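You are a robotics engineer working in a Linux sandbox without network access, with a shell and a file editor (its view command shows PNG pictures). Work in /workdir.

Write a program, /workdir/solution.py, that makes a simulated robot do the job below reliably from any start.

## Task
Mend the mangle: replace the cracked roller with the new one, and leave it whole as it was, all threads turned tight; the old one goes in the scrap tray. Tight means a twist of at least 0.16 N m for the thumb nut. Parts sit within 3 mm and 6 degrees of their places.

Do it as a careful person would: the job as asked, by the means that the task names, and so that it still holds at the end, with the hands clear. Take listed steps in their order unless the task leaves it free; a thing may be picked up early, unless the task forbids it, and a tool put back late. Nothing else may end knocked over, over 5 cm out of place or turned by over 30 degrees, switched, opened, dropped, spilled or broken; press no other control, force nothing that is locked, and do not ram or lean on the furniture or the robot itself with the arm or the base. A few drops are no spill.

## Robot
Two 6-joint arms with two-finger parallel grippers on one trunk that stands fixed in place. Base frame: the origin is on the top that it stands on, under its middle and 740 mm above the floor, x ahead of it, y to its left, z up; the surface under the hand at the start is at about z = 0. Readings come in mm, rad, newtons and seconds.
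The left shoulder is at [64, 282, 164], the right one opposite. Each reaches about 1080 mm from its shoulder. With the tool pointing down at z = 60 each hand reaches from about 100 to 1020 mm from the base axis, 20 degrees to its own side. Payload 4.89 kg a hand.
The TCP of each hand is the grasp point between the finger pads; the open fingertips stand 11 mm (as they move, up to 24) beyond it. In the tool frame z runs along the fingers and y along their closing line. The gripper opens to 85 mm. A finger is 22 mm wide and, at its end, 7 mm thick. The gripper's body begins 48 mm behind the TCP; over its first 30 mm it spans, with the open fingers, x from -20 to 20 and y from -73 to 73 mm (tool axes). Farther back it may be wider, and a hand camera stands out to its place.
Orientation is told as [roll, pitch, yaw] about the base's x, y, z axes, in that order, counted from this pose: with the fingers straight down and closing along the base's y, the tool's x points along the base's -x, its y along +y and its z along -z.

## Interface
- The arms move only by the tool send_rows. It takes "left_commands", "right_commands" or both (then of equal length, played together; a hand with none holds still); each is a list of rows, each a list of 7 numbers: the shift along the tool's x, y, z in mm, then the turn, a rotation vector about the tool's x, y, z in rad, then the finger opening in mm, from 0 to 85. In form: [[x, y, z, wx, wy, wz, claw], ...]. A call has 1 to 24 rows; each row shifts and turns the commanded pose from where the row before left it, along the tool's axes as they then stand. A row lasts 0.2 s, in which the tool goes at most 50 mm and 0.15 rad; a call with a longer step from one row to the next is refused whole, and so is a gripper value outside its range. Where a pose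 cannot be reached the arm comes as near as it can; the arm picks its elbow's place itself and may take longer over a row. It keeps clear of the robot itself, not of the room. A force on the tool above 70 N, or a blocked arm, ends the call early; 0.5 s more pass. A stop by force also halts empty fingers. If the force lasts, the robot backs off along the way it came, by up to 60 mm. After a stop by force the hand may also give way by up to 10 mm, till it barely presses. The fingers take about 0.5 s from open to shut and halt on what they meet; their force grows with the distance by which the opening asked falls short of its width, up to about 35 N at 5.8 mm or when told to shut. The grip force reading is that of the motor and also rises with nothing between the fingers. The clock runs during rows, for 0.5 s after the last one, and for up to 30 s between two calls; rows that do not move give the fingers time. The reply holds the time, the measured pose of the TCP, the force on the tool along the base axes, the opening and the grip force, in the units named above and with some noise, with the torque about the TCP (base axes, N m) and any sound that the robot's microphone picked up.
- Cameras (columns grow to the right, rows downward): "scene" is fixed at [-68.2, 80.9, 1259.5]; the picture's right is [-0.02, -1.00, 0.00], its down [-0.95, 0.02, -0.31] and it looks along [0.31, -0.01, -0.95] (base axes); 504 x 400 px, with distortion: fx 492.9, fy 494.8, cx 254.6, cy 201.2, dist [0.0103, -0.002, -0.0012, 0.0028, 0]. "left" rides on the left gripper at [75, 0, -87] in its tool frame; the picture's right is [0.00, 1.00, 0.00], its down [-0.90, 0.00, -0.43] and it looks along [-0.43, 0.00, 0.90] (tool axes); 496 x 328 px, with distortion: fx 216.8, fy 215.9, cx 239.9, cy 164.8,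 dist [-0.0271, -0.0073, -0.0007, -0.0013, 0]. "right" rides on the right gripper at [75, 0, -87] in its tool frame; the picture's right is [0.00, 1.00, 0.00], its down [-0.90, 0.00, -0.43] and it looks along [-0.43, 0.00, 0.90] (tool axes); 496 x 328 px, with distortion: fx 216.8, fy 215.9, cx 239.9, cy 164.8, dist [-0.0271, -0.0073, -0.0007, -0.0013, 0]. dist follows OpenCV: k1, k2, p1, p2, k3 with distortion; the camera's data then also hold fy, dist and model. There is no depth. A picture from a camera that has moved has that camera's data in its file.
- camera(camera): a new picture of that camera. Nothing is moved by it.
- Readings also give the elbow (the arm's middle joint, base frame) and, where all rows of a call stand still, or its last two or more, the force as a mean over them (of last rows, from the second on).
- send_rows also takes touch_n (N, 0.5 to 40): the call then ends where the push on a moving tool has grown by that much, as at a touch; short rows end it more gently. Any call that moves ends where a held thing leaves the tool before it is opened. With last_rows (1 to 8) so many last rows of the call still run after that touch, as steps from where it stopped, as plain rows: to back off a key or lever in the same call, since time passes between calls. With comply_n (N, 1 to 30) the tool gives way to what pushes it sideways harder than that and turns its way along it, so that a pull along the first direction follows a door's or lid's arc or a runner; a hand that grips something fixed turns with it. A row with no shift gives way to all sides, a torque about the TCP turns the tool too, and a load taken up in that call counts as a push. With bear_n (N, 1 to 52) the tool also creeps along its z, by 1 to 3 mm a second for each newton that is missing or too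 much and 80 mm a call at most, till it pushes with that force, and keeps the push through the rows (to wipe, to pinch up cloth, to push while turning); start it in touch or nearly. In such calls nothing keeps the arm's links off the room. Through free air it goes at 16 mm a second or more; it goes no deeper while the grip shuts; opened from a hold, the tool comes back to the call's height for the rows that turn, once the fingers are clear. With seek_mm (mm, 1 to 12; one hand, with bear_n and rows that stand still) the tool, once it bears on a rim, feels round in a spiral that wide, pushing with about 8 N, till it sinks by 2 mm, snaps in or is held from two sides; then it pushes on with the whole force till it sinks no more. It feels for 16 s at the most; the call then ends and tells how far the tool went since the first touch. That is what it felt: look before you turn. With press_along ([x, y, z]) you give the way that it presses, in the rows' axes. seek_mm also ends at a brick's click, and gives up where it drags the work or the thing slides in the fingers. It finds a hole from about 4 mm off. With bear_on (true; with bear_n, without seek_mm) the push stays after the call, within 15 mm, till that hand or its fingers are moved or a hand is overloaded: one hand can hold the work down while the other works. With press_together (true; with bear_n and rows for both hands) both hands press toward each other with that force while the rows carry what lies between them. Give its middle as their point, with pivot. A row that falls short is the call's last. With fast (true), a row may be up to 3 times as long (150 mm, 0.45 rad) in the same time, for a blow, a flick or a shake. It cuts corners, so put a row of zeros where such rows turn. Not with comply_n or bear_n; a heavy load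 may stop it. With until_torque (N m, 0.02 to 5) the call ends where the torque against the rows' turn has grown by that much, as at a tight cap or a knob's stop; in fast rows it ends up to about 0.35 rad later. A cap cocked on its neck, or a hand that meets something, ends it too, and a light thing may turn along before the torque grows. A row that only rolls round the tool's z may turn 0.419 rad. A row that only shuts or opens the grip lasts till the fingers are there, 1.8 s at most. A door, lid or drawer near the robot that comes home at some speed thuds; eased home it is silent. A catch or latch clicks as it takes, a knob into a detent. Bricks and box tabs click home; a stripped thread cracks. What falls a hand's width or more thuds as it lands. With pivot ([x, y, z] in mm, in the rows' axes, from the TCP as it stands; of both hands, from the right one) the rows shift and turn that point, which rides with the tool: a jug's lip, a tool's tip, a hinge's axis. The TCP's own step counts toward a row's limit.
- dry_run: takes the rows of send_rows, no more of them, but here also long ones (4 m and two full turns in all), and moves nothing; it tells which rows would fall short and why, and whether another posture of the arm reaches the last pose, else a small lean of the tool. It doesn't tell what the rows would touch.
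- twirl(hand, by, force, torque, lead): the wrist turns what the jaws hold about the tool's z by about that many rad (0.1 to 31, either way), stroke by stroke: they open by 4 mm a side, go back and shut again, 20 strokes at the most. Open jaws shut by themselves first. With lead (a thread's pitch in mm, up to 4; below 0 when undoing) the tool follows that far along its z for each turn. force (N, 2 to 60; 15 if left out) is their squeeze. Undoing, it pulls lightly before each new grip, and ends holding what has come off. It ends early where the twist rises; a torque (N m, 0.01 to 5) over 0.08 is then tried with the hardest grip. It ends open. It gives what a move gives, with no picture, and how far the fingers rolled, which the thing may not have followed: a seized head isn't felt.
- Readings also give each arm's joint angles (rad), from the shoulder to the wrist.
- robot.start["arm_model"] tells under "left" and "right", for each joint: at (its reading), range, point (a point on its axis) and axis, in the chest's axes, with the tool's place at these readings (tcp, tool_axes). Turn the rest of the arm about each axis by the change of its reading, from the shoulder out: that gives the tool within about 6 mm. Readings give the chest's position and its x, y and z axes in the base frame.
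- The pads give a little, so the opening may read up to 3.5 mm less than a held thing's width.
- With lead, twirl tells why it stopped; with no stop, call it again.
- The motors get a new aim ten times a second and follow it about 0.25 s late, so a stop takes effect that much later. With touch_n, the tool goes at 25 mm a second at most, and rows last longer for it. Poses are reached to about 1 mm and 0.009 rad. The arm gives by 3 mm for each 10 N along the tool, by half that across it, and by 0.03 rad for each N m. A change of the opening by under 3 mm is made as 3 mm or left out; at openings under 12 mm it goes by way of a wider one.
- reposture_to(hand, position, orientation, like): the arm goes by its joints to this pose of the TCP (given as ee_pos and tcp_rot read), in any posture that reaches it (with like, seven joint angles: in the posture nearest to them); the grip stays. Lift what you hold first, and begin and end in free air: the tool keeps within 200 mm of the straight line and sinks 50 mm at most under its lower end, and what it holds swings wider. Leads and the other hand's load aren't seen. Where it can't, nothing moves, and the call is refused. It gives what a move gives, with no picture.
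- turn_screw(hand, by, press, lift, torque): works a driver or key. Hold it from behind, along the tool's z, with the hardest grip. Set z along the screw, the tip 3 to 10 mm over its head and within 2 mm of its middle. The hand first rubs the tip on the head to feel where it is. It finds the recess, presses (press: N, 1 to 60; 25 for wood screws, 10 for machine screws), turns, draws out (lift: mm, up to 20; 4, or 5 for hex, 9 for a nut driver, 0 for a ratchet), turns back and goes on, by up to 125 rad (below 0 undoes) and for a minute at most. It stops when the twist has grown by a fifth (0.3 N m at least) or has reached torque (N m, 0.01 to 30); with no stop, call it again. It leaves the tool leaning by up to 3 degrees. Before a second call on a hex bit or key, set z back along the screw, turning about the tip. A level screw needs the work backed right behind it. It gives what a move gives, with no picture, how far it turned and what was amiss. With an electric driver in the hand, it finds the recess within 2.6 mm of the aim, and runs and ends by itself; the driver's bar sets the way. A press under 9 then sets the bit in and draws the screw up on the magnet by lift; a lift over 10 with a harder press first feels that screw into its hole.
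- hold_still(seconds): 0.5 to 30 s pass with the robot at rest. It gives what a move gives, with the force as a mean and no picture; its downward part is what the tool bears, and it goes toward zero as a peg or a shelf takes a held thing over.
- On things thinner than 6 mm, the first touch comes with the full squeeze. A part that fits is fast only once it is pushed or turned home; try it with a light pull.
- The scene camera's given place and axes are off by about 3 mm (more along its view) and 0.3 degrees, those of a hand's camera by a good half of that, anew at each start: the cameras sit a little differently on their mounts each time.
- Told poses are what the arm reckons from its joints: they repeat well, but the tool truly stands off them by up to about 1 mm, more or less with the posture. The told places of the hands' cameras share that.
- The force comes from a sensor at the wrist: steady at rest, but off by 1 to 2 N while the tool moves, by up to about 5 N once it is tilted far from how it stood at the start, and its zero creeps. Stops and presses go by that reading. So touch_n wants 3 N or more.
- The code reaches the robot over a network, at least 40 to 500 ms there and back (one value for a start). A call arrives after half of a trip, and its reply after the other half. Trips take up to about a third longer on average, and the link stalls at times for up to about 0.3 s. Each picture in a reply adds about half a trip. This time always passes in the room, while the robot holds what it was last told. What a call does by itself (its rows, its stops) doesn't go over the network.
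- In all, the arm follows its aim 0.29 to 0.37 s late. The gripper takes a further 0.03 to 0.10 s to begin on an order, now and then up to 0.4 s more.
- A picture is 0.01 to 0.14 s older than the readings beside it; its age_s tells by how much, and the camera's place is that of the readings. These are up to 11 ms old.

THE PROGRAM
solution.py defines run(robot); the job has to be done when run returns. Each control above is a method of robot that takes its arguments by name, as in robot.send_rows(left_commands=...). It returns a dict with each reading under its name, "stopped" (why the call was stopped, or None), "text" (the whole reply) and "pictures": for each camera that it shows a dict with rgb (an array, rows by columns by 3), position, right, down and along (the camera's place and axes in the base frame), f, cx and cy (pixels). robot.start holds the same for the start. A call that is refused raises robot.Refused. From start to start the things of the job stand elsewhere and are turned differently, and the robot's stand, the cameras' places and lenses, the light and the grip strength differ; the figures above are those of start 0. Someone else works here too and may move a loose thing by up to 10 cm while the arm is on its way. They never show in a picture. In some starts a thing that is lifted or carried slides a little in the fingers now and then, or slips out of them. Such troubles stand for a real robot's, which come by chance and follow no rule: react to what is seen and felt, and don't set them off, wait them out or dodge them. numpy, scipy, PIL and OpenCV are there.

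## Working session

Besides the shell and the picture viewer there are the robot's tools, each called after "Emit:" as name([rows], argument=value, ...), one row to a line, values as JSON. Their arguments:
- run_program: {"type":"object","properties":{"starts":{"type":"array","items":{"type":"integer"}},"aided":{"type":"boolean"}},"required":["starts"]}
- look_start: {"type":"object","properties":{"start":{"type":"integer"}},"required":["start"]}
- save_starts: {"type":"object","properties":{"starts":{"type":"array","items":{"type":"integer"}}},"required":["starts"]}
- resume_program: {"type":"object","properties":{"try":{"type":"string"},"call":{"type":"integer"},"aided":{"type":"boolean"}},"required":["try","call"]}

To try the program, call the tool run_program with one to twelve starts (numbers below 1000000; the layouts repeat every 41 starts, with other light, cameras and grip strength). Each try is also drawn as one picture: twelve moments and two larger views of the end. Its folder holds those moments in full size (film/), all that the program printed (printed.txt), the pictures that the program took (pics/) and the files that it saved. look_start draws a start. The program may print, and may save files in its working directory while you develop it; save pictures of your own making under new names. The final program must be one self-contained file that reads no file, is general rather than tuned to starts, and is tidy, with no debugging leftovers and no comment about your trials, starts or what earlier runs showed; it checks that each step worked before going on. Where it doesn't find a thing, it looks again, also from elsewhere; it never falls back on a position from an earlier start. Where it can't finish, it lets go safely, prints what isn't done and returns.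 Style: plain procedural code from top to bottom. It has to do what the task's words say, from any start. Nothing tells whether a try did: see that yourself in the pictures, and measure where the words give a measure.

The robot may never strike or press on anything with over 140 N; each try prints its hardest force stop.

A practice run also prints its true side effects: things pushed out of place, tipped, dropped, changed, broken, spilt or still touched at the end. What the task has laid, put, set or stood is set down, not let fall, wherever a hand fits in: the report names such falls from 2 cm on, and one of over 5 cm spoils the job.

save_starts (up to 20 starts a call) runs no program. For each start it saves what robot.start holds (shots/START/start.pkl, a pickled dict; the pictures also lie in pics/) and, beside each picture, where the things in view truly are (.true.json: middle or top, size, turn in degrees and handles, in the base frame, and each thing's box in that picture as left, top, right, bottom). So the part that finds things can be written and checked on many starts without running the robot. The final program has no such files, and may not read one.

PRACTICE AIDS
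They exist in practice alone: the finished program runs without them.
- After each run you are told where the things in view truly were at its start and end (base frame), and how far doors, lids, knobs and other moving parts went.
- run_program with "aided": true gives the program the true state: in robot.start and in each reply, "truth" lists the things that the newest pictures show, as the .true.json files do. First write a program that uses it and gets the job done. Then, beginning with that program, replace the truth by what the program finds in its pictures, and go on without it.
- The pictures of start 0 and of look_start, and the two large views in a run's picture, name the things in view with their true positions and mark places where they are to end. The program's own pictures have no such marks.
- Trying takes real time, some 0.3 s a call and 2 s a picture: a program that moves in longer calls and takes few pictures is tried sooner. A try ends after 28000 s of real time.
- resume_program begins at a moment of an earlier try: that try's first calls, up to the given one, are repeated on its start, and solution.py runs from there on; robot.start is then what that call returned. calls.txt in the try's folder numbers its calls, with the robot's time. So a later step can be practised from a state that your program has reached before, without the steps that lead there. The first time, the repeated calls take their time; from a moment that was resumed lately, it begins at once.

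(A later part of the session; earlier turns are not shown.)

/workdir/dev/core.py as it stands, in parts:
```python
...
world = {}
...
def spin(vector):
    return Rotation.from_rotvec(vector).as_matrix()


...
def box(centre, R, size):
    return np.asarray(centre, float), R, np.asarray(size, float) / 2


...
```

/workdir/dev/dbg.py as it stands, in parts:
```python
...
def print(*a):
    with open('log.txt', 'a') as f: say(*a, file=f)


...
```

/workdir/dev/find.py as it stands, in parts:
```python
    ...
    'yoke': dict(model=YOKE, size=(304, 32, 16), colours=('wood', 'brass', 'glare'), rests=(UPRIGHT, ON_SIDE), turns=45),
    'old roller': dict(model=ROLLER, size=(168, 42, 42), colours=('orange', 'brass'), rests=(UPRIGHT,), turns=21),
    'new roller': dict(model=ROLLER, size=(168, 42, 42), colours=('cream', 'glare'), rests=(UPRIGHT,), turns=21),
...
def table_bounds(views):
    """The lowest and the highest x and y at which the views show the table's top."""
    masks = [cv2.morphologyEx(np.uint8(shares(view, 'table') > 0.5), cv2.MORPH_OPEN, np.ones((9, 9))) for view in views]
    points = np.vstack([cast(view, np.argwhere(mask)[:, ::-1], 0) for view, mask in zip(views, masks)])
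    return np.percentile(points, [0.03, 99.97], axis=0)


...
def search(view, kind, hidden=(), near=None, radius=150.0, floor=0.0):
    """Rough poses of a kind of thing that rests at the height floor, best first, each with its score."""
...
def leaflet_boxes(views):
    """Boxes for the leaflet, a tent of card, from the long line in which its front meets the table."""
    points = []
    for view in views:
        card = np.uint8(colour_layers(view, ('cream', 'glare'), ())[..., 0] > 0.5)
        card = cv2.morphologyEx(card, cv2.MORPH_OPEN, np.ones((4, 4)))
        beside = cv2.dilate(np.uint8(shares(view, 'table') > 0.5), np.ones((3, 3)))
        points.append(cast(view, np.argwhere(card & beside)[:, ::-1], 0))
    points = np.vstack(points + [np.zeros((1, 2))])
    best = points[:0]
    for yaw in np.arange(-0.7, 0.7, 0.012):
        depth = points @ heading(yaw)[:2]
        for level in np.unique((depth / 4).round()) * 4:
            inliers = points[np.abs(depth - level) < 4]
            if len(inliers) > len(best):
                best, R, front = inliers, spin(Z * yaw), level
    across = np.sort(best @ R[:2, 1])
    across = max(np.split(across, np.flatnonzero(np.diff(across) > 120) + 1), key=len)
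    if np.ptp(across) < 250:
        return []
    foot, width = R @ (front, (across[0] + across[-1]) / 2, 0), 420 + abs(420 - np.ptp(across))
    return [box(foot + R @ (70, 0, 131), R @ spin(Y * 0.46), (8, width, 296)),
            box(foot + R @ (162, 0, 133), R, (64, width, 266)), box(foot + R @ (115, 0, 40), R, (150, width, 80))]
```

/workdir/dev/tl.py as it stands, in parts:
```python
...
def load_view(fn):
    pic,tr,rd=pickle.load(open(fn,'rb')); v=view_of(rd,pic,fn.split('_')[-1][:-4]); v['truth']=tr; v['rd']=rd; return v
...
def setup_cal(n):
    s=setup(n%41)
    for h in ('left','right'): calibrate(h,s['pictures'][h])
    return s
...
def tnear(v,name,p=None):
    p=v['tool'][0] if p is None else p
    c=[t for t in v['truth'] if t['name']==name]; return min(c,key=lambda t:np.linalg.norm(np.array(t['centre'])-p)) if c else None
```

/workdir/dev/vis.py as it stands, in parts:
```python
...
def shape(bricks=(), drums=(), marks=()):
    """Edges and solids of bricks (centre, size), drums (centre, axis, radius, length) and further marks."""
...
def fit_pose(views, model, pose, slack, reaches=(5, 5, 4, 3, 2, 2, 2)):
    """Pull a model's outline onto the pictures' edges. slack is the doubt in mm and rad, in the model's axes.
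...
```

View /workdir/dev/v.png

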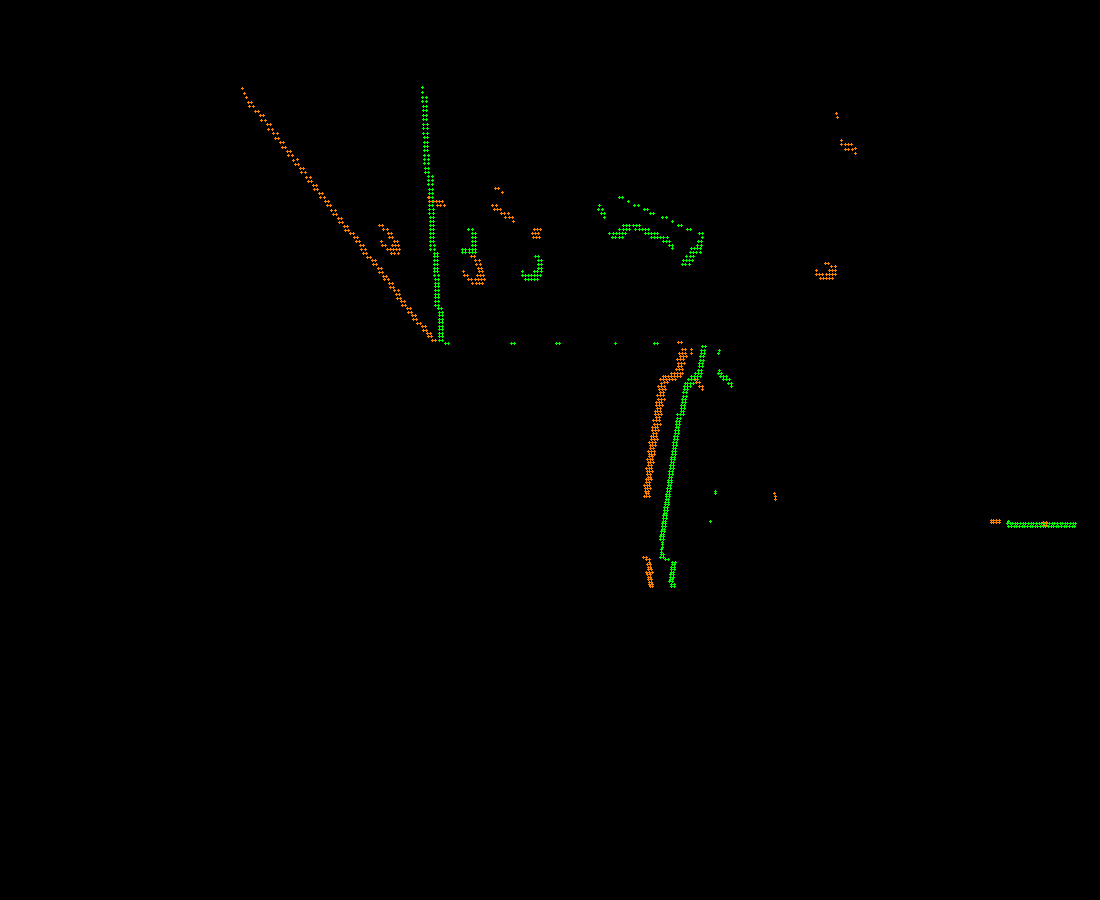

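```bash
cd /workdir; sed -i 's/np.ones((4, 4)))/np.ones((5, 5)))/' dev/find.py; python dev/t9.py | grep -v table
```

```text
    leaflet [ 3. -2.  0.] 0.5 434.1240392511671 0.1
    new roller [[0.84, 0.69, 0.49], [0.87, 0.65, 0.5]] [ 1. -0.  0.] 0.4 fit [ 2.1  3.1 -3.6] 0.58 0.2
    cradle [[0.93, 0.61, 0.5], [0.85, 0.53, 0.48]] [-1. -1.  0.] 0.0 fit [ 0.7 -3.3 -0. ] 0.43 0.1
    leaflet [3. 4. 0.] 0.0 433.0619755418211 0.1
    new roller [[0.82, 0.59, 0.57], [0.83, 0.6]] [-1.  4.  0.] 0.0 fit [-0.7  3.2 -5.1] 0.33 0.2
    cradle [[0.95, 0.54, 0.54], [0.66, 0.53]] [-1.  0.  0.] 0.0 fit [ 0.1  1.2 -0. ] 0.48 0.1
    leaflet [2. 8. 0.] -0.3 430.6146636609444 0.1
    new roller [[0.8, 0.54, 0.42], []] [20.  3.  0.] -0.4 fit [27.6  3.2 -5.2] 0.41 0.1
    cradle [[0.92, 0.68, 0.64], []] [-1.  1.  0.] 0.4 fit [ 1.1 -0.1 -0. ] 0.37 0.1
    leaflet [511. 435. 133.] -3.0 426.39788613198215 0.1
    new roller [[0.86, 0.61, 0.49], [0.86, 0.63, 0.6]] [ 1. -2.  0.] -0.0 fit [ 1.7 -0.2 -4. ] 0.78 0.2
    cradle [[0.95, 0.6, 0.56], []] [259. 477.  13.] None fit [260.7 478.3  13. ] 0.32 0.1
    leaflet [3. 7. 0.] 0.4 429.6404835408234 0.1
    new roller [[0.73, 0.72, 0.47], [0.68, 0.54, 0.46]] [ 32.   4. -15.] 0.6 fit [ 33.7   5.2 -17.3] 0.41 0.2Traceback (most recent call last):
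  File "/workdir/dev/t9.py", line 28, in <module>
    s,(p,R),v=max(res,key=lambda r:r[0])
              ~~~^^^^^^^^^^^^^^^^^^^^^^^
ValueError: max() iterable argument is empty
```

View /workdir/dev/v.png

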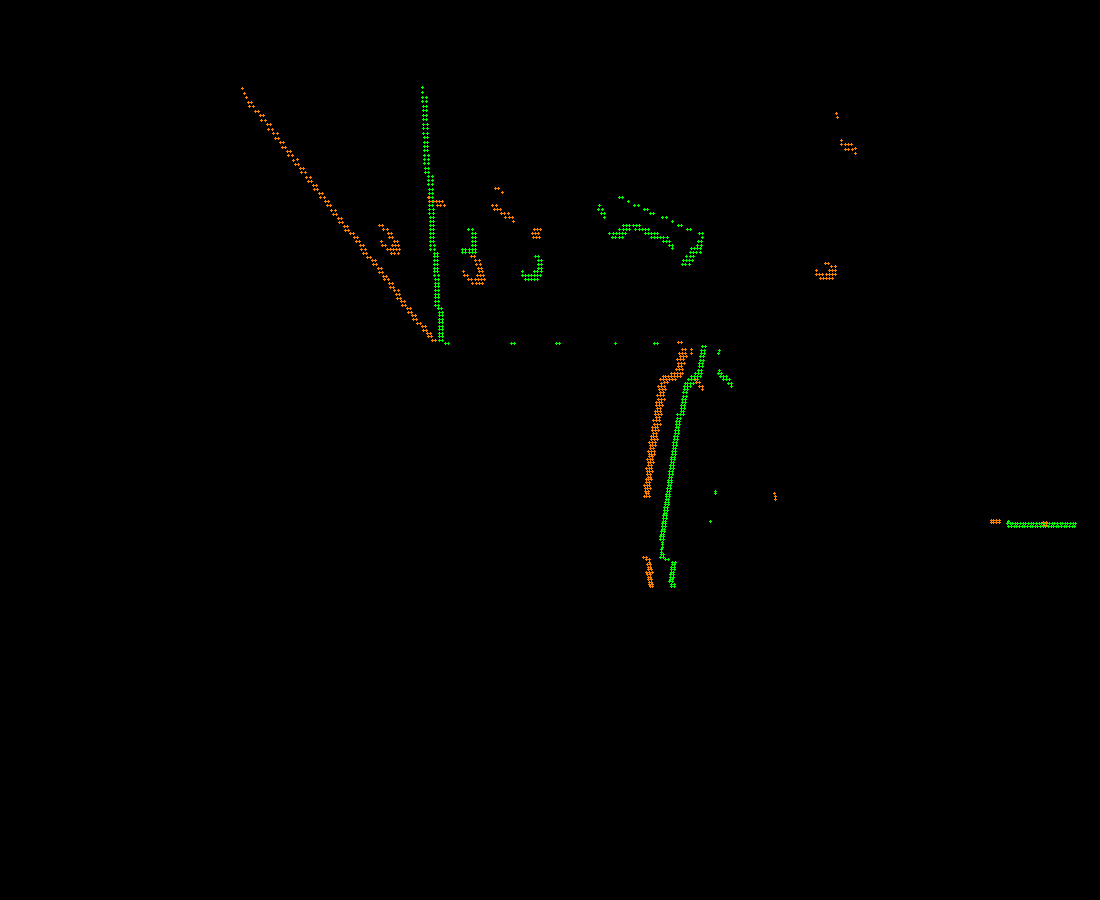

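```bash
cd /workdir; sed -i 's/size=(168, 42, 42)/size=(226, 42, 42)/' dev/find.py; sed -i 's/        s,(p,R),v=max(res/        if not res: print("    no",k); continue\n        s,(p,R),v=max(res/' dev/t9.py; python dev/t9.py | grep -v table | grep -v "cradle \[\[0.[89]"
```

```text
    leaflet [ 3. -2.  0.] 0.5 434.1240392511671 0.1
    new roller [[0.84, 0.55, 0.38], [0.8, 0.5]] [ 4. -4.  0.] 0.3 fit [ 0.1 -3.1  0.1] 0.56 0.2
    leaflet [3. 4. 0.] 0.0 433.0619755418211 0.1
    new roller [[0.86, 0.33], [0.72, 0.71]] [-2.  1.  0.] -0.7 fit [-1.1  1.2 -1. ] 0.59 0.2
    leaflet [2. 8. 0.] -0.3 430.6146636609444 0.1
    new roller [[0.73, 0.65, 0.31], []] [-0.  4.  0.] -0.1 fit [-0.9  3.4 -2.1] 0.65 0.1
    leaflet [511. 435. 133.] -3.0 426.39788613198215 0.1
    new roller [[0.85, 0.39, 0.32], [0.79, 0.4, 0.33]] [ 2. -1.  0.] -0.0 fit [ 1.7 -0.2 -4.1] 0.78 0.2
    leaflet [3. 7. 0.] 0.4 429.6404835408234 0.1
    new roller [[0.85, 0.36], [0.62, 0.34, 0.27]] [  4.   2. -15.] 0.1 fit [ 4.5  1.7 -9.5] 0.6 0.2
    no cradle
    leaflet [2. 0. 0.] -0.2 426.3483507097275 0.1
    new roller [[0.83, 0.43, 0.39], [0.78, 0.54]] [-2.  0.  0.] -0.4 fit [-1.7  0.7 -1.8] 0.56 0.2
    leaflet [1. 7. 0.] -1.0 426.08631563509135 0.1
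    new roller [[0.81, 0.44], [0.77, 0.62]] [1. 0. 0.] -0.3 fit [ 2.5  2.5 -5.7] 0.61 0.2
    leaflet [4. 3. 0.] -0.7 425.9570974194428 0.1
    new roller [[0.84, 0.47, 0.45], [0.69, 0.63]] [  2.   3. -15.] -0.3 fit [ 1.4  1.2 -5.6] 0.57 0.2
    cradle [[], [0.34]] [  4. -18.   0.] 1.0 fit [10.9 -7.6  0.2] 0.34 0.0
    leaflet [ 2. -1.  0.] 1.0 421.33254670932075 0.1
    new roller [[0.86, 0.48, 0.36], [0.78, 0.49, 0.3]] [0. 1. 0.] 0.1 fit [-1.   0.3 -4.2] 0.68 0.2
    leaflet [4. 1. 0.] -1.0 426.28637792617405 0.1
    new roller [[0.87, 0.44, 0.44], [0.55, 0.47]] [2. 2. 0.] 0.7 fit [ 2.   0.8 -0.9] 0.72 0.2
    leaflet [2. 2. 0.] -0.8 423.13038072621794 0.1
    new roller [[0.83, 0.41, 0.29], [0.35, 0.24]] [0. 2. 0.] -0.3 fit [ 2.4  2.3 -7. ] 0.63 0.2
    leaflet [4. 6. 0.] 0.5 431.76390476551563 0.1
    new roller [[0.85, 0.5, 0.26], [0.53, 0.37]] [5. 0. 0.] 0.1 fit [ 4.4 -0.8 -6.2] 0.69 0.2
    leaflet [-1.  1.  0.] -0.1 421.6547138306816 0.1
    new roller [[0.86, 0.49, 0.38], [0.72, 0.54, 0.32]] [ 0. -1.  0.] 0.1 fit [-0.8 -1.  -0.9] 0.58 0.2
    leaflet [4. 4. 0.] 0.6 425.3709033189454 0.1
    new roller [[0.85, 0.38], [0.72, 0.43]] [0. 1. 0.] 0.8 fit [ 1.6 -0.1 -0.8] 0.7 0.2
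    leaflet [ 3.  2. -0.] 0.8 424.61382155382324 0.1
    new roller [[0.84, 0.37, 0.36], [0.75, 0.56]] [-0. -1.  0.] -0.6 fit [ 0.6 -0.1 -4.5] 0.63 0.2
    leaflet [ 3. -0.  0.] 0.1 426.07484646738 0.1
    new roller [[0.84, 0.43], [0.6, 0.51]] [ 0. -1.  0.] 0.9 fit [ 2.  -1.4 -7.8] 0.69 0.2
```

View /workdir/dev/v.png

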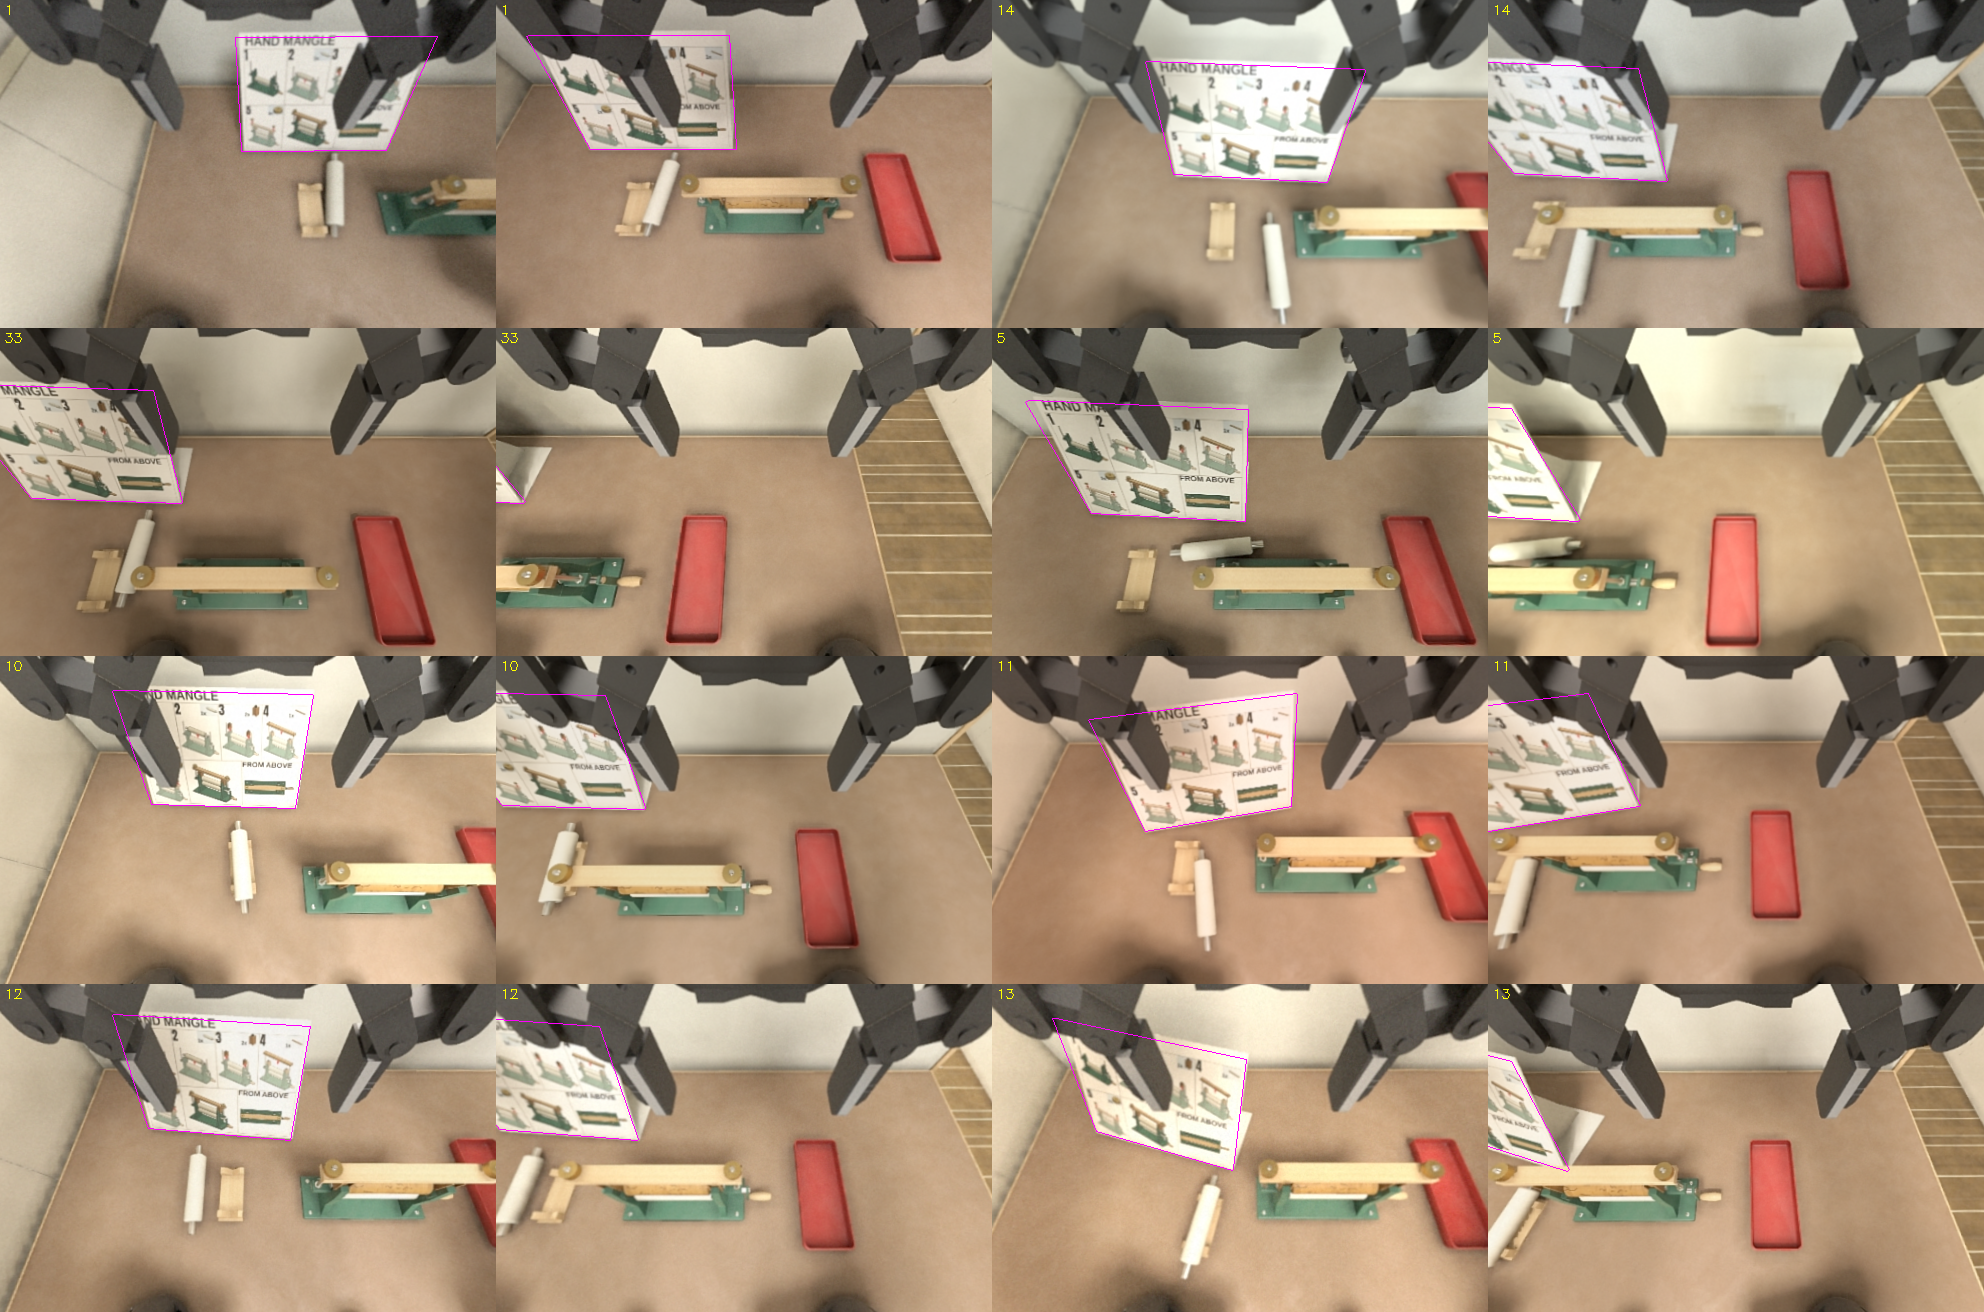

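```bash
cd /workdir; cat > dev/t12.py <<'E'
import os; os.environ['SRC']='core vis mod find'
exec(open('/workdir/dev/tl.py').read())
from collections import defaultdict
NM={'new':('new roller','new roller'),'block':('block','bearing block'),'yoke':('yoke','yoke bar'),'nut':('nut','thumb nut')}
def slack_for(R,xy,z,tilt,yaw):
    return np.r_[np.abs(R.T)@(xy,xy,z),np.abs(R.T)@(tilt,tilt,yaw)]
res=defaultdict(list)
for d in sorted(glob.glob('/workdir/runs/01[56]_start*'))[int(sys.argv[1])::2]:
    n=int(d.split('start')[1]); setup_cal(n)
    world['table']=table_bounds([load_view(f) for f in sorted(glob.glob(d+'/p00[12]*'))])
    fs=sorted(glob.glob(d+'/p*.pkl'))
    for f,g in zip(fs,fs[1:]):
        if '_far_' not in f or '_near_' not in g: continue
        tag=f.split('/')[-1].split('_')[1].rstrip('-1'); k,name=NM[tag]; K=KINDS[k]
        v,w=load_view(f),load_view(g); t=tnear(v,name); tw=tnear(w,name)
        if t is None or tw is None: continue
        c=np.array(t['centre'],float); t0=time.time()
        hidden=[box(o['centre'],spin(Z*np.radians(o['yaw'])),np.array(o['size'])+4) for o in v['truth'] if o is not t and 'size' in o and 'centre' in o and o['name'] in ('bearing block','yoke bar','thumb nut','cracked roller','mangle leaflet')]
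        found=search(v,K,hidden,near=c,radius=130); out=[]
        for s,pose in found[:5]:
            if s<0.35: continue
            q,sh=fit_pose([v],K['model'],pose,slack_for(pose[1],6,6 if k=='new roller' else 2,0.01,0.3),(6,5,4,3,2,2))
            out.append((s,sh,q))
        if not out: print(n,k,'NONE',found[:1]); continue
        s,sh,q=max(out,key=lambda o:o[0]+o[1])
        q2,sh2=fit_pose([v,w],K['model'],q,slack_for(q[1],3,6,0.02,0.1))
        _,shw=fit_pose([w],K['model'],q2,np.zeros(6),(2,))
        print(n,k,' '.join(f"{o[0]:.2f}/{o[1]:.2f}/{o[2][1][2,2]:.0f}" for o in out),'| up',round(q[1][2,2]),(q[0]-c).round(1),'both',(q2[0]-tw['centre']).round(1),round(sh2,2),round(shw,2),round((np.degrees(np.arctan2(q2[1][1,0],q2[1][0,0]))-t['yaw']+90)%180-90,1) if k!='nut' else '',round(time.time()-t0,1))
E
(python dev/t12.py 0 > /tmp/a.txt &  python dev/t12.py 1 > /tmp/b.txt; wait); cat /tmp/a.txt /tmp/b.txt | sort -k2,2 -s
```

```text
       [-0.44,  0.  , -0.9 ],
       [ 0.  ,  1.  ,  0.  ]])))]
       [ 0.  ,  1.  ,  0.  ]])))]
       [ 0.  ,  1.  ,  0.  ]])))]
       [ 0.54, -0.  ,  0.84],
       [ 0.87,  0.  , -0.49],
10 block 0.90/0.59/1 0.85/0.59/1 0.76/0.59/1 0.71/0.24/-0 0.64/0.16/-0 | up 1 [-0.9 -0.9 -0.1] both [-0.8 -0.6 -1. ] 0.58 0.56 0.4 0.3
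10 block 0.89/0.19/1 0.83/0.21/1 0.81/0.23/0 0.72/0.30/-0 0.65/0.19/1 | up 1 [-143.8   34.5 -138.8] both [-283.9    9.7    0. ] 0.2 0.0 -54.2 0.3
12 block 0.91/0.51/1 0.91/0.51/1 0.91/0.51/1 0.71/0.24/0 0.67/0.18/-0 | up 1 [ 0.1 -0.2 -0.1] both [-0.2  0.2 -1.3] 0.51 0.5 0.2 0.3
12 block 0.90/0.16/1 0.82/0.27/0 0.80/0.20/1 0.63/0.21/-0 0.60/0.18/1 | up 0 [-146.4   30.1 -149.6] both [-288.3    6.    -8.1] 0.28 0.0 -12.3 0.4
15 block 0.90/0.60/1 0.86/0.60/1 0.70/0.27/1 0.64/0.22/-0 0.60/0.14/0 | up 1 [ 0.7 -1.4 -0.1] both [ 0.7 -1.2 -0.4] 0.56 0.52 0.0 0.3
15 block 0.89/0.24/1 0.85/0.20/1 0.85/0.26/-0 0.71/0.23/-0 0.60/0.17/1 | up 1 [-138.3   28.9 -139. ] both [-278.7    3.    -0.2] 0.24 0.0 -17.9 0.3
19 block 0.86/0.52/1 0.85/0.52/1 0.73/0.25/1 0.67/0.29/0 0.58/0.09/0 | up 1 [ 0.1 -0.7 -0.4] both [-0.  -0.2 -1.6] 0.5 0.48 0.2 0.4
19 block 0.87/0.17/1 0.82/0.16/1 0.70/0.17/0 0.64/0.15/1 0.63/0.12/-0 | up 1 [-132.5   33.8 -139.2] both [-273.5   10.8   -1.3] 0.18 0.0 10.5 0.3
3 block 0.90/0.57/1 0.90/0.57/1 0.87/0.57/1 0.73/0.24/0 0.66/0.16/-0 | up 1 [ 0.6 -0.2 -0.1] both [ 0.3 -0.1 -1. ] 0.53 0.51 -0.2 0.3
3 block 0.88/0.17/1 0.86/0.36/1 0.74/0.29/-0 0.70/0.18/1 0.66/0.28/0 | up 1 [-128.1   27.9 -139.1] both [-270.     2.9    1.6] 0.36 0.0 -17.5 0.3
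6 block 0.89/0.62/1 0.77/0.62/1 0.71/0.31/1 0.62/0.21/-0 0.60/0.14/0 | up 1 [-0.1 -0.  -0. ] both [-0.   0.1 -1.5] 0.59 0.57 0.3 0.3
6 block 0.82/0.23/1 0.75/0.21/1 0.74/0.28/-0 0.68/0.35/-0 0.61/0.19/1 | up 1 [-131.7   30.2 -138.8] both [-272.     4.3    3.2] 0.23 0.0 -20.3 0.2
14 block 0.91/0.45/1 0.90/0.45/1 0.73/0.18/-0 0.63/0.18/-0 0.62/0.44/1 | up 1 [ 0.   0.2 -0.3] both [ 0.   0.8 -2.3] 0.45 0.44 0.4 0.4
14 block 0.87/0.14/1 0.83/0.17/1 0.79/0.17/0 0.62/0.20/1 0.61/0.27/0 | up 1 [-136.5   37.  -139.3] both [-275.6   11.    -0.5] 0.14 0.0 -63.2 0.3
13 block 0.88/0.63/1 0.88/0.63/1 0.71/0.23/1 0.61/0.20/0 0.60/0.18/0 | up 1 [-0.3 -0.7 -0. ] both [-0.3 -0.5 -1.1] 0.59 0.54 0.2 0.4
13 block 0.87/0.41/1 0.86/0.41/0 0.84/0.25/1 0.73/0.25/0 0.57/0.21/1 | up 1 [-135.4   26.5 -139. ] both [-275.7    1.3   -1.5] 0.41 0.0 -16.4 0.4
2 block 0.90/0.62/1 0.90/0.62/1 0.89/0.62/1 0.74/0.27/-0 0.61/0.16/0 | up 1 [ 0.3 -0.6 -0.2] both [ 0.2 -0.4 -1.2] 0.59 0.55 0.6 0.4
2 block 0.86/0.18/1 0.86/0.20/1 0.68/0.18/1 0.68/0.32/-0 0.63/0.35/-0 | up 1 [-135.8   31.5 -138.7] both [-277.4    6.2    0.3] 0.24 0.0 -21.0 0.3
4 block 0.84/0.65/1 0.84/0.65/1 0.70/0.31/1 0.64/0.31/0 0.60/0.23/-0 | up 1 [-0.2 -0.6 -0.2] both [-0.3 -0.6 -0.5] 0.66 0.66 -0.0 0.4
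4 block 0.85/0.26/0 0.85/0.32/1 0.84/0.16/1 0.71/0.19/-0 0.62/0.18/1 | up 1 [-126.4   25.2 -139. ] both [-267.2    1.2    0.4] 0.32 0.0 -16.8 0.3
8 block 0.91/0.51/1 0.89/0.51/1 0.73/0.26/-0 0.71/0.25/1 0.66/0.15/0 | up 1 [ 0.8 -0.3  0.1] both [ 0.8 -0.1 -1.9] 0.5 0.51 0.2 0.3
8 block 0.89/0.17/1 0.80/0.19/1 0.68/0.27/-0 0.65/0.18/1 0.58/0.17/0 | up 1 [-134.9   35.  -138.9] both [-276.    10.    -0.7] 0.17 0.0 10.2 0.3
1 new roller 0.87/0.67/1 0.52/0.26/1 0.49/0.36/1 | up 1 [-0.6 -0.5 -0.1] both [-0.8 -0.1  0.1] 0.62 0.59 -0.3 0.3
1 new roller 0.86/0.64/1 0.53/0.26/1 0.49/0.34/1 | up 1 [-1.  -0.5  0.4] both [-0.7 -0.1  0.1] 0.59 0.59 -0.3 0.3
1 new roller 0.87/0.67/1 0.53/0.27/1 0.49/0.36/1 | up 1 [-0.8 -0.5  0.2] both [-0.7 -0.  -0. ] 0.59 0.57 -0.4 0.3
1 new roller 0.87/0.67/1 0.52/0.26/1 0.49/0.34/1 | up 1 [-0.9 -0.3  0.1] both [-0.6 -0.1  0.3] 0.63 0.59 -0.3 0.3
10 new roller 0.89/0.62/1 0.51/0.22/1 0.40/0.11/1 | up 1 [ 0.5 -0.3 -0.9] both [ 0.2 -0.6 -0.5] 0.6 0.58 0.1 0.3
12 new roller 0.86/0.71/1 0.49/0.25/1 | up 1 [-1.2  0.6 -1. ] both [-1.   0.4 -0.5] 0.69 0.7 0.1 0.3
15 new roller 0.84/0.70/1 0.50/0.40/1 0.40/0.24/1 | up 1 [-0.9 -0.8 -1.9] both [-0.7 -0.6 -0.9] 0.7 0.72 -0.0 0.4
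19 new roller 0.86/0.71/1 0.45/0.22/1 | up 1 [-0.9  1.5 -1.6] both [-0.8  0.9 -2. ] 0.62 0.6 0.1 0.4
3 new roller 0.86/0.70/1 0.42/0.27/1 0.40/0.09/1 | up 1 [-0.4 -0.1 -1.7] both [-0.4 -0.2 -0.9] 0.7 0.71 -0.3 0.4
6 new roller 0.85/0.68/1 0.51/0.38/1 0.38/0.20/1 | up 1 [ 0.1 -0.6 -1.6] both [-0.1 -0.5 -0.5] 0.68 0.72 0.0 0.3
14 new roller 0.84/0.62/1 0.41/0.23/1 | up 1 [-1.2  0.9 -1.1] both [-0.8  0.5 -0.7] 0.59 0.61 -0.4 0.3
13 new roller 0.91/0.69/1 0.57/0.24/1 0.40/0.23/1 | up 1 [ 0.3 -0.6 -3.6] both [-1.1 -0.1 -1.2] 0.64 0.61 0.4 0.4
2 new roller 0.87/0.73/1 0.52/0.26/1 | up 1 [-0.1 -0.2 -0.9] both [-0.4 -0.1 -0.5] 0.68 0.64 0.4 0.3
4 new roller 0.86/0.69/1 0.59/0.13/1 0.51/0.43/1 | up 1 [ 0.8 -1.3 -0.7] both [ 0.8 -1.  -0.2] 0.69 0.71 0.4 0.4
8 new roller 0.86/0.70/1 0.51/0.40/1 0.49/0.26/1 | up 1 [-0.8 -0.2 -1.6] both [-0.7 -0.1 -0.6] 0.69 0.69 -0.1 0.3
10 nut 0.98/0.30/0 0.98/0.26/-0 0.97/0.29/-0 0.86/0.75/1 0.86/0.46/-1 | up 1 [ 0.4 -1.4  0.1] both [ 0.3 -1.7  2. ] 0.73 0.71  0.3
10 nut 0.38/0.48/-0 | up 0 [-109.3   62.4 -210.8] both [-238.7   64.     5.4] 0.38 0.0  0.3
12 nut 0.99/0.25/-0 0.97/0.28/-0 0.95/0.34/-0 0.86/0.42/-1 0.86/0.69/1 | up 1 [-0.6 -0.3  0.2] both [-0.8 -0.6  0.9] 0.67 0.68  0.2
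12 nut 0.39/0.29/0 | up 0 [-122.5   74.7 -209.7] both [-256.    78.4   13.9] 0.28 0.0  0.2
15 nut 0.98/0.23/-0 0.98/0.24/0 0.97/0.25/-0 0.89/0.71/1 0.88/0.44/-1 | up 1 [ 0.6 -0.4  0.3] both [ 0.6 -0.6  0.7] 0.66 0.62  0.2
15 nut NONE [(np.float32(0.32341656), (array([188.36, -70.13,  14.5 ]), array([[ 0.9 ,  0.  , -0.44],
3 nut 0.99/0.27/0 0.85/0.73/1 0.85/0.44/-1 0.85/0.73/1 0.84/0.72/1 | up 1 [ 0.6 -0.2  0.3] both [ 0.3 -0.5  1.5] 0.67 0.63  0.3
3 nut NONE [(np.float32(0.263766), (array([177.31, -68.64,  14.5 ]), array([[ 0.49, -0.  ,  0.87],
6 nut 0.98/0.25/0 0.98/0.26/-0 0.98/0.26/-0 0.91/0.46/-1 0.91/0.74/1 | up 1 [ 0.8 -0.1  0.3] both [ 0.8 -0.2 -0.3] 0.66 0.59  0.2
6 nut NONE []
14 nut 0.99/0.22/-0 0.98/0.21/0 0.92/0.22/0 0.87/0.37/-1 0.87/0.61/1 | up 1 [0.2 0.9 0.3] both [-0.   0.5  0.9] 0.61 0.64  0.2
14 nut NONE [(np.float32(0.31716043), (array([ 201.87, -125.6 ,   14.5 ]), array([[-0.84, -0.  ,  0.54],
13 nut 0.96/0.24/0 0.96/0.25/0 0.91/0.75/1 0.91/0.46/-1 0.90/0.75/1 | up 1 [ 0.4 -0.4  0.3] both [ 0.2 -0.6  1.2] 0.7 0.65  0.2
13 nut 0.42/0.46/-0 | up 0 [-115.    64.7 -210.5] both [-244.9   67.6    6.1] 0.45 0.0  0.2
2 nut 0.98/0.24/0 0.97/0.24/-0 0.95/0.29/0 0.91/0.46/-1 0.91/0.73/1 | up 1 [0.8 0.6 0.3] both [ 0.6  0.7 -0.9] 0.64 0.57  0.3
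2 nut 0.40/0.41/-0 0.40/0.41/-0 | up 0 [-106.8   53.  -210.8] both [-236.7   56.9    6. ] 0.34 0.0  0.3
4 nut 0.95/0.23/-0 0.90/0.24/-0 0.86/0.73/1 0.86/0.73/1 0.86/0.45/-1 | up 1 [ 0.4 -0.4  0.3] both [ 0.4 -0.7  0.9] 0.7 0.66  0.3
4 nut NONE []
8 nut 0.99/0.27/-0 0.97/0.26/-0 0.95/0.30/-0 0.92/0.73/1 0.92/0.46/-1 | up 1 [0.4 0.5 0.4] both [0.1 0.4 0.5] 0.67 0.61  0.4
8 nut 0.43/0.48/-0 | up 0 [-105.9   64.1 -210.9] both [-236.6   66.9    6.2] 0.37 0.02  0.3
10 yoke 0.93/0.89/1 0.73/0.28/0 | up 1 [-0.8 -0.9 -1.1] both [-0.6 -1.1 -1. ] 0.88 0.89 0.0 0.7
12 yoke 0.93/0.85/1 0.73/0.26/0 | up 1 [-1.1 -0.9 -0.5] both [-1.2 -1.  -0.4] 0.85 0.87 -0.3 0.5
15 yoke 0.93/0.89/1 0.73/0.27/-0 | up 1 [ 0.5  0.1 -1. ] both [ 0.4 -0.2 -0.8] 0.88 0.88 0.1 0.5
3 yoke 0.93/0.89/1 0.73/0.27/0 | up 1 [ 1.1 -0.1 -1. ] both [ 0.6 -0.6 -0.8] 0.82 0.85 -0.3 0.8
6 yoke 0.93/0.90/1 0.73/0.29/0 | up 1 [ 0.2  0.6 -0.6] both [-0.   0.5 -1.2] 0.89 0.9 0.1 0.6
14 yoke 0.93/0.83/1 0.73/0.18/0 0.47/0.11/0 | up 1 [0.4 1.  0.2] both [0.5 0.8 0.2] 0.83 0.84 -0.0 0.6
13 yoke 0.93/0.88/1 0.75/0.27/-0 | up 1 [-0.   0.4 -1.2] both [-0.1  0.4 -1.6] 0.89 0.9 0.1 0.8
2 yoke 0.93/0.88/1 0.73/0.28/-0 | up 1 [ 1.   0.9 -1.4] both [ 0.8  1.  -2. ] 0.87 0.87 -0.1 0.8
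4 yoke 0.93/0.90/1 0.75/0.27/0 | up 1 [ 0.3 -0.3 -0.9] both [ 0.2 -0.5 -1.1] 0.89 0.9 0.1 0.6
8 yoke 0.93/0.88/1 0.73/0.27/0 | up 1 [ 0.6  1.4 -1.1] both [-56.4  81.8  -2. ] 0.49 0.01 -0.3 0.7
8 yoke 0.79/0.49/1 0.65/0.30/-0 | up 1 [ 0.9 10.5 -0.4] both [ 0.7 10.4 -0.4] 0.63 0.88 -0.3 0.7
```

```bash
cd /workdir; for s in 2 10 13; do echo == $s; awk '/inhand new_grip/,0' runs/016_start$s/log.txt | grep -v "seen" | sed 's/STOP stopped in row/ST/; s/(right hand): the force on the tool changed[^[]*//; s/(left hand): the force on the tool changed[^[]*//' | cut -c1-170; done | head -130
```

```text
== 2
   inhand new_grip [-0.8 -0.1 10.8] yaw 173.0 tilt 0 ft [0.0, 42.0] op 41.6
   inhand new_over [-0.5  0.3 11.2] yaw 90.0 tilt 0 ft [163.0, 206.0] op 41.6
364 l ST 13 [348.3, 0.1, 140.8] [0.002, -0.004, -1.567] F [-0.6, 0.3, -3.0] T [0.05, -0.09, 0.01] op 41.6 43.5
   inhand new_in [-0.1 -0.3 10.8] yaw 90.0 tilt 1 ft [109.0, 151.0] op 41.6
391 r grip block-1 [587.4, -329.9, 51.4] [0.005, -0.003, 1.571] F [0.4, -0.1, 0.6] T [0.04, 0.03, 0.0] op 32.0 43.7
   inhand block-1_grip [ 1.2  0.3 24.4] yaw 90.0 tilt 1 ft [0.0, 54.0] op 32.0
   inhand block-1_over [-0.4 -0.6 32.6] yaw -90.0 tilt 1 ft [166.0, 220.0] op 32.0
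406 r ST 8 [348.5, -99.3, 198.5] [0.002, -0.011, -1.569] F [-0.3, 0.3, 1.4] T [-0.02, -0.02, 0.01] op 32.0 43.9
   inhand block-1_in [-0.3 -0.6 32.5] yaw -90.0 tilt 1 ft [139.0, 193.0] op 32.0
429 r grip block1 [487.6, -75.5, 51.0] [0.004, -0.004, 1.565] F [-0.6, 0.3, 0.4] T [-0.07, -0.02, -0.01] op 32.0 44.2
   inhand block1_grip [-0.4 -0.5 24. ] yaw -91.0 tilt 0 ft [0.0, 54.0] op 32.0
   inhand block1_over [ 0.7  0.1 24.2] yaw -90.0 tilt 1 ft [174.0, 229.0] op 32.0
441 r ST 9 [348.6, 100.5, 189.9] [0.007, -0.002, 1.575] F [-0.3, -0.2, 1.3] T [0.01, -0.06, 0.0] op 32.0 44.0
   inhand block1_in [ 0.5 -0.6 23.9] yaw -90.0 tilt 1 ft [139.0, 193.0] op 32.0
463 r grip yoke [587.8, -140.2, 25.7] [-0.001, 0.0, 1.565] F [0.2, -0.0, 0.8] T [0.04, 0.07, 0.01] op 32.0 43.6
   inhand yoke_grip [-0.2 -0.2 17.7] yaw -90.0 tilt 0 ft [0.0, 16.0] op 32.0
   inhand yoke_over [-0.8 -0.1 17.9] yaw -90.0 tilt 0 ft [239.0, 255.0] op 32.0
476 r ST 11 [348.2, 0.3, 219.1] [0.0, 0.002, 1.566] F [0.0, -0.5, 1.4] T [0.02, 0.03, 0.02] op 32.0 44.3
   inhand yoke_in [-0.7  0.2 18.1] yaw -90.0 tilt 0 ft [193.0, 209.0] op 32.0
495 r grip nut-1 [478.0, -210.9, 26.7] [0.002, 0.0, 1.568] F [-0.4, -0.0, 0.6] T [0.02, -0.03, 0.0] op 30.0 43.3
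   inhand nut-1_grip [ 0.1 -0.  18.7] yaw -4.0 tilt 0 ft [0.0, 16.0] op 30.0
   inhand nut-1_over [-0.4 -0.1 18.9] yaw -94.0 tilt 0 ft [239.0, 255.0] op 30.0
507 r ST 6 [347.7, -136.6, 243.9] [-0.002, 0.0, 0.004] F [-0.8, -0.1, 1.3] T [0.06, -0.02, 0.01] op 30.0 44.1
   inhand nut-1_in [-0.3 -0.4 18.9] yaw -94.0 tilt 0 ft [217.0, 233.0] op 30.0
529 r grip nut1 [477.5, -141.1, 27.1] [0.003, -0.007, 1.574] F [-1.0, -0.3, 0.4] T [0.07, -0.12, -0.01] op 27.7 43.6
   inhand nut1_grip [ 0.   0.4 19.1] yaw -22.0 tilt 0 ft [0.0, 16.0] op 27.7
   inhand nut1_over [-0.6 -0.5 18.5] yaw -112.0 tilt 1 ft [240.0, 256.0] op 27.7
541 r ST 7 [347.6, 137.5, 243.8] [0.002, 0.005, 0.0] F [-0.9, 0.7, 1.3] T [-0.03, -0.08, 0.01] op 27.7 43.4
   inhand nut1_in [-0.5 -0.5 18.8] yaw -112.0 tilt 0 ft [217.0, 233.0] op 27.7
== 10
   inhand new_grip [0.3 0.1 9.1] yaw 6.0 tilt 0 ft [15.0, 57.0] op 41.6
   inhand new_over [ 0.1 -0.1  9.3] yaw -90.0 tilt 0 ft [164.0, 208.0] op 41.6
341 l ST 13 [298.0, -50.1, 139.4] [-0.002, -0.005, -1.576] F [-0.6, 0.8, -3.0] T [-0.06, -0.12, 0.04] op 41.6 31.3
   inhand new_in [0.1 0.  9.4] yaw -90.0 tilt 0 ft [109.0, 151.0] op 41.6
366 r grip block-1 [539.2, -379.5, 51.1] [0.004, 0.0, 1.569] F [-0.4, -0.1, 0.4] T [-0.01, -0.06, 0.0] op 32.1 31.7
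   inhand block-1_grip [ 0.5  0.1 24.1] yaw 90.0 tilt 0 ft [0.0, 54.0] op 32.1
   inhand block-1_over [ 0.5  0.3 23.6] yaw -90.0 tilt 0 ft [173.0, 228.0] op 32.1
380 r ST 9 [298.6, -149.7, 189.9] [0.0, -0.004, -1.566] F [-0.1, -0.6, 1.2] T [0.08, 0.01, -0.02] op 32.1 31.3
   inhand block-1_in [ 0.8  0.4 23.9] yaw -90.0 tilt 0 ft [139.0, 193.0] op 32.1
401 r grip block1 [439.1, -124.5, 51.8] [-0.003, -0.003, 1.571] F [-0.3, 0.3, 0.9] T [-0.08, -0.02, -0.01] op 32.1 31.3
   inhand block1_grip [-0.4  0.2 24.8] yaw -90.0 tilt 1 ft [0.0, 54.0] op 32.1
   inhand block1_over [-0.1 -0.1 24.4] yaw -90.0 tilt 0 ft [174.0, 228.0] op 32.1
411 r ST 9 [298.1, 49.9, 190.3] [0.0, 0.002, 1.571] F [-0.3, -0.1, 1.1] T [0.03, -0.03, 0.0] op 32.1 31.3
   inhand block1_in [-0.1  0.1 24.3] yaw -90.0 tilt 0 ft [139.0, 193.0] op 32.1
430 r grip yoke [539.1, -190.4, 26.0] [0.003, -0.003, 1.571] F [-0.5, -0.6, 0.6] T [0.1, -0.02, 0.0] op 32.1 31.9
   inhand yoke_grip [-0.3  0.  18. ] yaw -90.0 tilt 0 ft [0.0, 16.0] op 32.1
   inhand yoke_over [-0.2 -0.6 17.7] yaw -90.0 tilt 0 ft [239.0, 255.0] op 32.1
440 r ST 11 [298.6, -50.1, 219.1] [0.003, -0.002, 1.571] F [-0.7, -0.1, 1.5] T [0.0, -0.03, -0.01] op 32.1 32.1
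   inhand yoke_in [-1.1 -0.5 18.1] yaw -90.0 tilt 0 ft [193.0, 209.0] op 32.1
460 r grip nut-1 [428.1, -259.2, 26.9] [-0.009, -0.003, 1.571] F [-0.5, -0.1, 0.7] T [0.05, -0.09, -0.01] op 29.3 31.8
   inhand nut-1_grip [-0.1  0.3 18.9] yaw -33.0 tilt 0 ft [0.0, 16.0] op 29.3
   inhand nut-1_over [ 0.2  0.1 18.7] yaw -122.0 tilt 0 ft [239.0, 255.0] op 29.3
471 r ST 6 [298.1, -186.9, 243.7] [-0.002, 0.005, 0.005] F [-0.4, 0.0, 1.1] T [-0.01, -0.06, 0.0] op 29.3 31.3
   inhand nut-1_in [ 0.  -0.1 18.7] yaw -122.0 tilt 0 ft [217.0, 233.0] op 29.3
491 r grip nut1 [428.0, -188.6, 27.2] [0.007, -0.003, 1.578] F [-0.9, -0.5, 0.6] T [0.05, -0.06, 0.01] op 27.6 31.6
   inhand nut1_grip [ 0.5 -0.1 19.2] yaw -68.0 tilt 0 ft [0.0, 16.0] op 27.6
   inhand nut1_over [-0.1 -0.3 18.9] yaw -158.0 tilt 0 ft [239.0, 255.0] op 27.6
502 r ST 6 [298.3, 86.7, 244.0] [0.003, 0.002, -0.001] F [0.3, 0.2, 1.4] T [0.0, 0.04, 0.0] op 27.6 31.6
   inhand nut1_in [ 0.3  0.2 19. ] yaw -158.0 tilt 0 ft [217.0, 233.0] op 27.6
== 13
   inhand new_grip [ 0.2  0.4 16.7] yaw -13.0 tilt 1 ft [15.0, 58.0] op 42.1
   inhand new_over [ 0.2 -0.1 17.5] yaw 90.0 tilt 0 ft [157.0, 200.0] op 42.1
342 r ST 12 [348.5, 49.5, 147.4] [-0.004, 0.004, 1.573] F [0.1, -0.7, -4.0] T [0.06, 0.03, -0.06] op 42.1 41.0
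   inhand new_in [ 0.4 -0.4 17.4] yaw 90.0 tilt 0 ft [109.0, 151.0] op 42.1
362 r grip block-1 [588.9, -280.1, 51.2] [0.005, 0.002, 1.574] F [-0.2, -0.3, 0.1] T [0.04, -0.03, -0.01] op 32.0 40.5
   inhand block-1_grip [-0.1 -0.2 24.2] yaw 90.0 tilt 0 ft [0.0, 54.0] op 32.0
   inhand block-1_over [ 0.2  0.4 24.5] yaw -90.0 tilt 0 ft [173.0, 227.0] op 32.0
377 r ST 9 [348.1, -49.9, 190.2] [0.002, 0.0, -1.569] F [-0.1, -0.6, -0.5] T [0.11, 0.03, 0.0] op 32.0 40.2
   inhand block-1_in [-0.1 -0.1 24.2] yaw -90.0 tilt 0 ft [139.0, 193.0] op 32.0
399 r grip block1 [487.9, -25.3, 50.9] [0.0, 0.0, 1.565] F [0.0, -0.1, -0.5] T [0.05, 0.03, -0.01] op 32.0 40.7
   inhand block1_grip [-0.3 -0.1 23.9] yaw -90.0 tilt 0 ft [0.0, 54.0] op 32.0
   inhand block1_over [-0.4  0.2 24.2] yaw -90.0 tilt 0 ft [174.0, 229.0] op 32.0
411 r ST 9 [348.2, 149.8, 189.7] [0.0, 0.0, 1.574] F [0.2, 0.1, 0.5] T [0.06, 0.03, 0.01] op 32.0 40.4
   inhand block1_in [-0.2  0.2 23.7] yaw -90.0 tilt 0 ft [139.0, 193.0] op 32.0
431 r grip yoke [589.2, -90.4, 25.8] [0.001, -0.004, 1.566] F [-0.3, -0.9, -0.2] T [0.18, -0.02, 0.0] op 32.0 40.3
   inhand yoke_grip [-0.3  0.2 17.8] yaw -90.0 tilt 0 ft [0.0, 16.0] op 32.0
   inhand yoke_over [-0.1 -0.1 17.3] yaw -90.0 tilt 0 ft [238.0, 256.0] op 32.0
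442 r ST 11 [347.9, 50.0, 218.8] [-0.002, 0.0, 1.565] F [0.6, -0.1, -0.4] T [0.01, 0.05, 0.01] op 32.0 40.7
   inhand yoke_in [-0.  -0.1 17.8] yaw -90.0 tilt 0 ft [193.0, 209.0] op 32.0
458 r grip nut-1 [477.9, -160.4, 26.9] [-0.007, 0.0, 1.566] F [0.6, -0.5, -0.8] T [0.11, 0.09, 0.01] op 27.6 40.3
   inhand nut-1_grip [-0.4  0.  18.9] yaw -68.0 tilt 0 ft [0.0, 16.0] op 27.6
   inhand nut-1_over [-0.2 -0.1 18.8] yaw -157.0 tilt 0 ft [239.0, 255.0] op 27.6
469 r ST 6 [347.8, -87.1, 243.8] [-0.003, 0.003, 0.002] F [0.0, 0.4, -0.3] T [0.03, 0.07, 0.01] op 27.6 40.4
   inhand nut-1_in [-0.3  0.2 18.8] yaw -157.0 tilt 0 ft [217.0, 233.0] op 27.6
488 r grip nut1 [477.5, -90.4, 27.7] [0.004, 0.007, 1.564] F [-0.0, -0.8, -0.8] T [0.09, 0.07, 0.01] op 27.6 40.6
   inhand nut1_grip [-0.5 -0.6 19.7] yaw -68.0 tilt 0 ft [0.0, 16.0] op 27.6
   inhand nut1_over [-1.  -0.3 19.9] yaw -158.0 tilt 1 ft [238.0, 255.0] op 27.6
500 r ST 6 [347.2, 186.9, 244.4] [-0.005, -0.002, -0.004] F [-0.1, -0.7, -0.2] T [0.11, 0.06, 0.0] op 27.6 40.9
   inhand nut1_in [-0.8  0.2 19.4] yaw -158.0 tilt 0 ft [217.0, 233.0] op 27.6
```

```bash
cd /workdir; ls runs/016_start13/film; python - <<'E'
import cv2,glob,numpy as np
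fs=sorted(glob.glob('/workdir/runs/016_start13/film/*'))
ims=[cv2.imread(f) for f in fs]; print([i.shape for i in ims])
a=[cv2.resize(i,(900,int(900*i.shape[0]/i.shape[1]))) for i in (ims[4],ims[6])]
cv2.imwrite('/workdir/dev/v.png',np.hstack(a))
E
```

```text
00_0s.png
01_29s.png
02_64s.png
03_90s.png
04_116s.png
05_150s.png
06_187s.png
07_232s.png
08_289s.png
09_342s.png
10_424s.png
11_508s.png
[(400, 640, 3), (400, 640, 3), (400, 640, 3), (400, 640, 3), (400, 640, 3), (400, 640, 3), (400, 640, 3), (400, 640, 3), (400, 640, 3), (400, 640, 3), (400, 640, 3), (400, 640, 3)]
```

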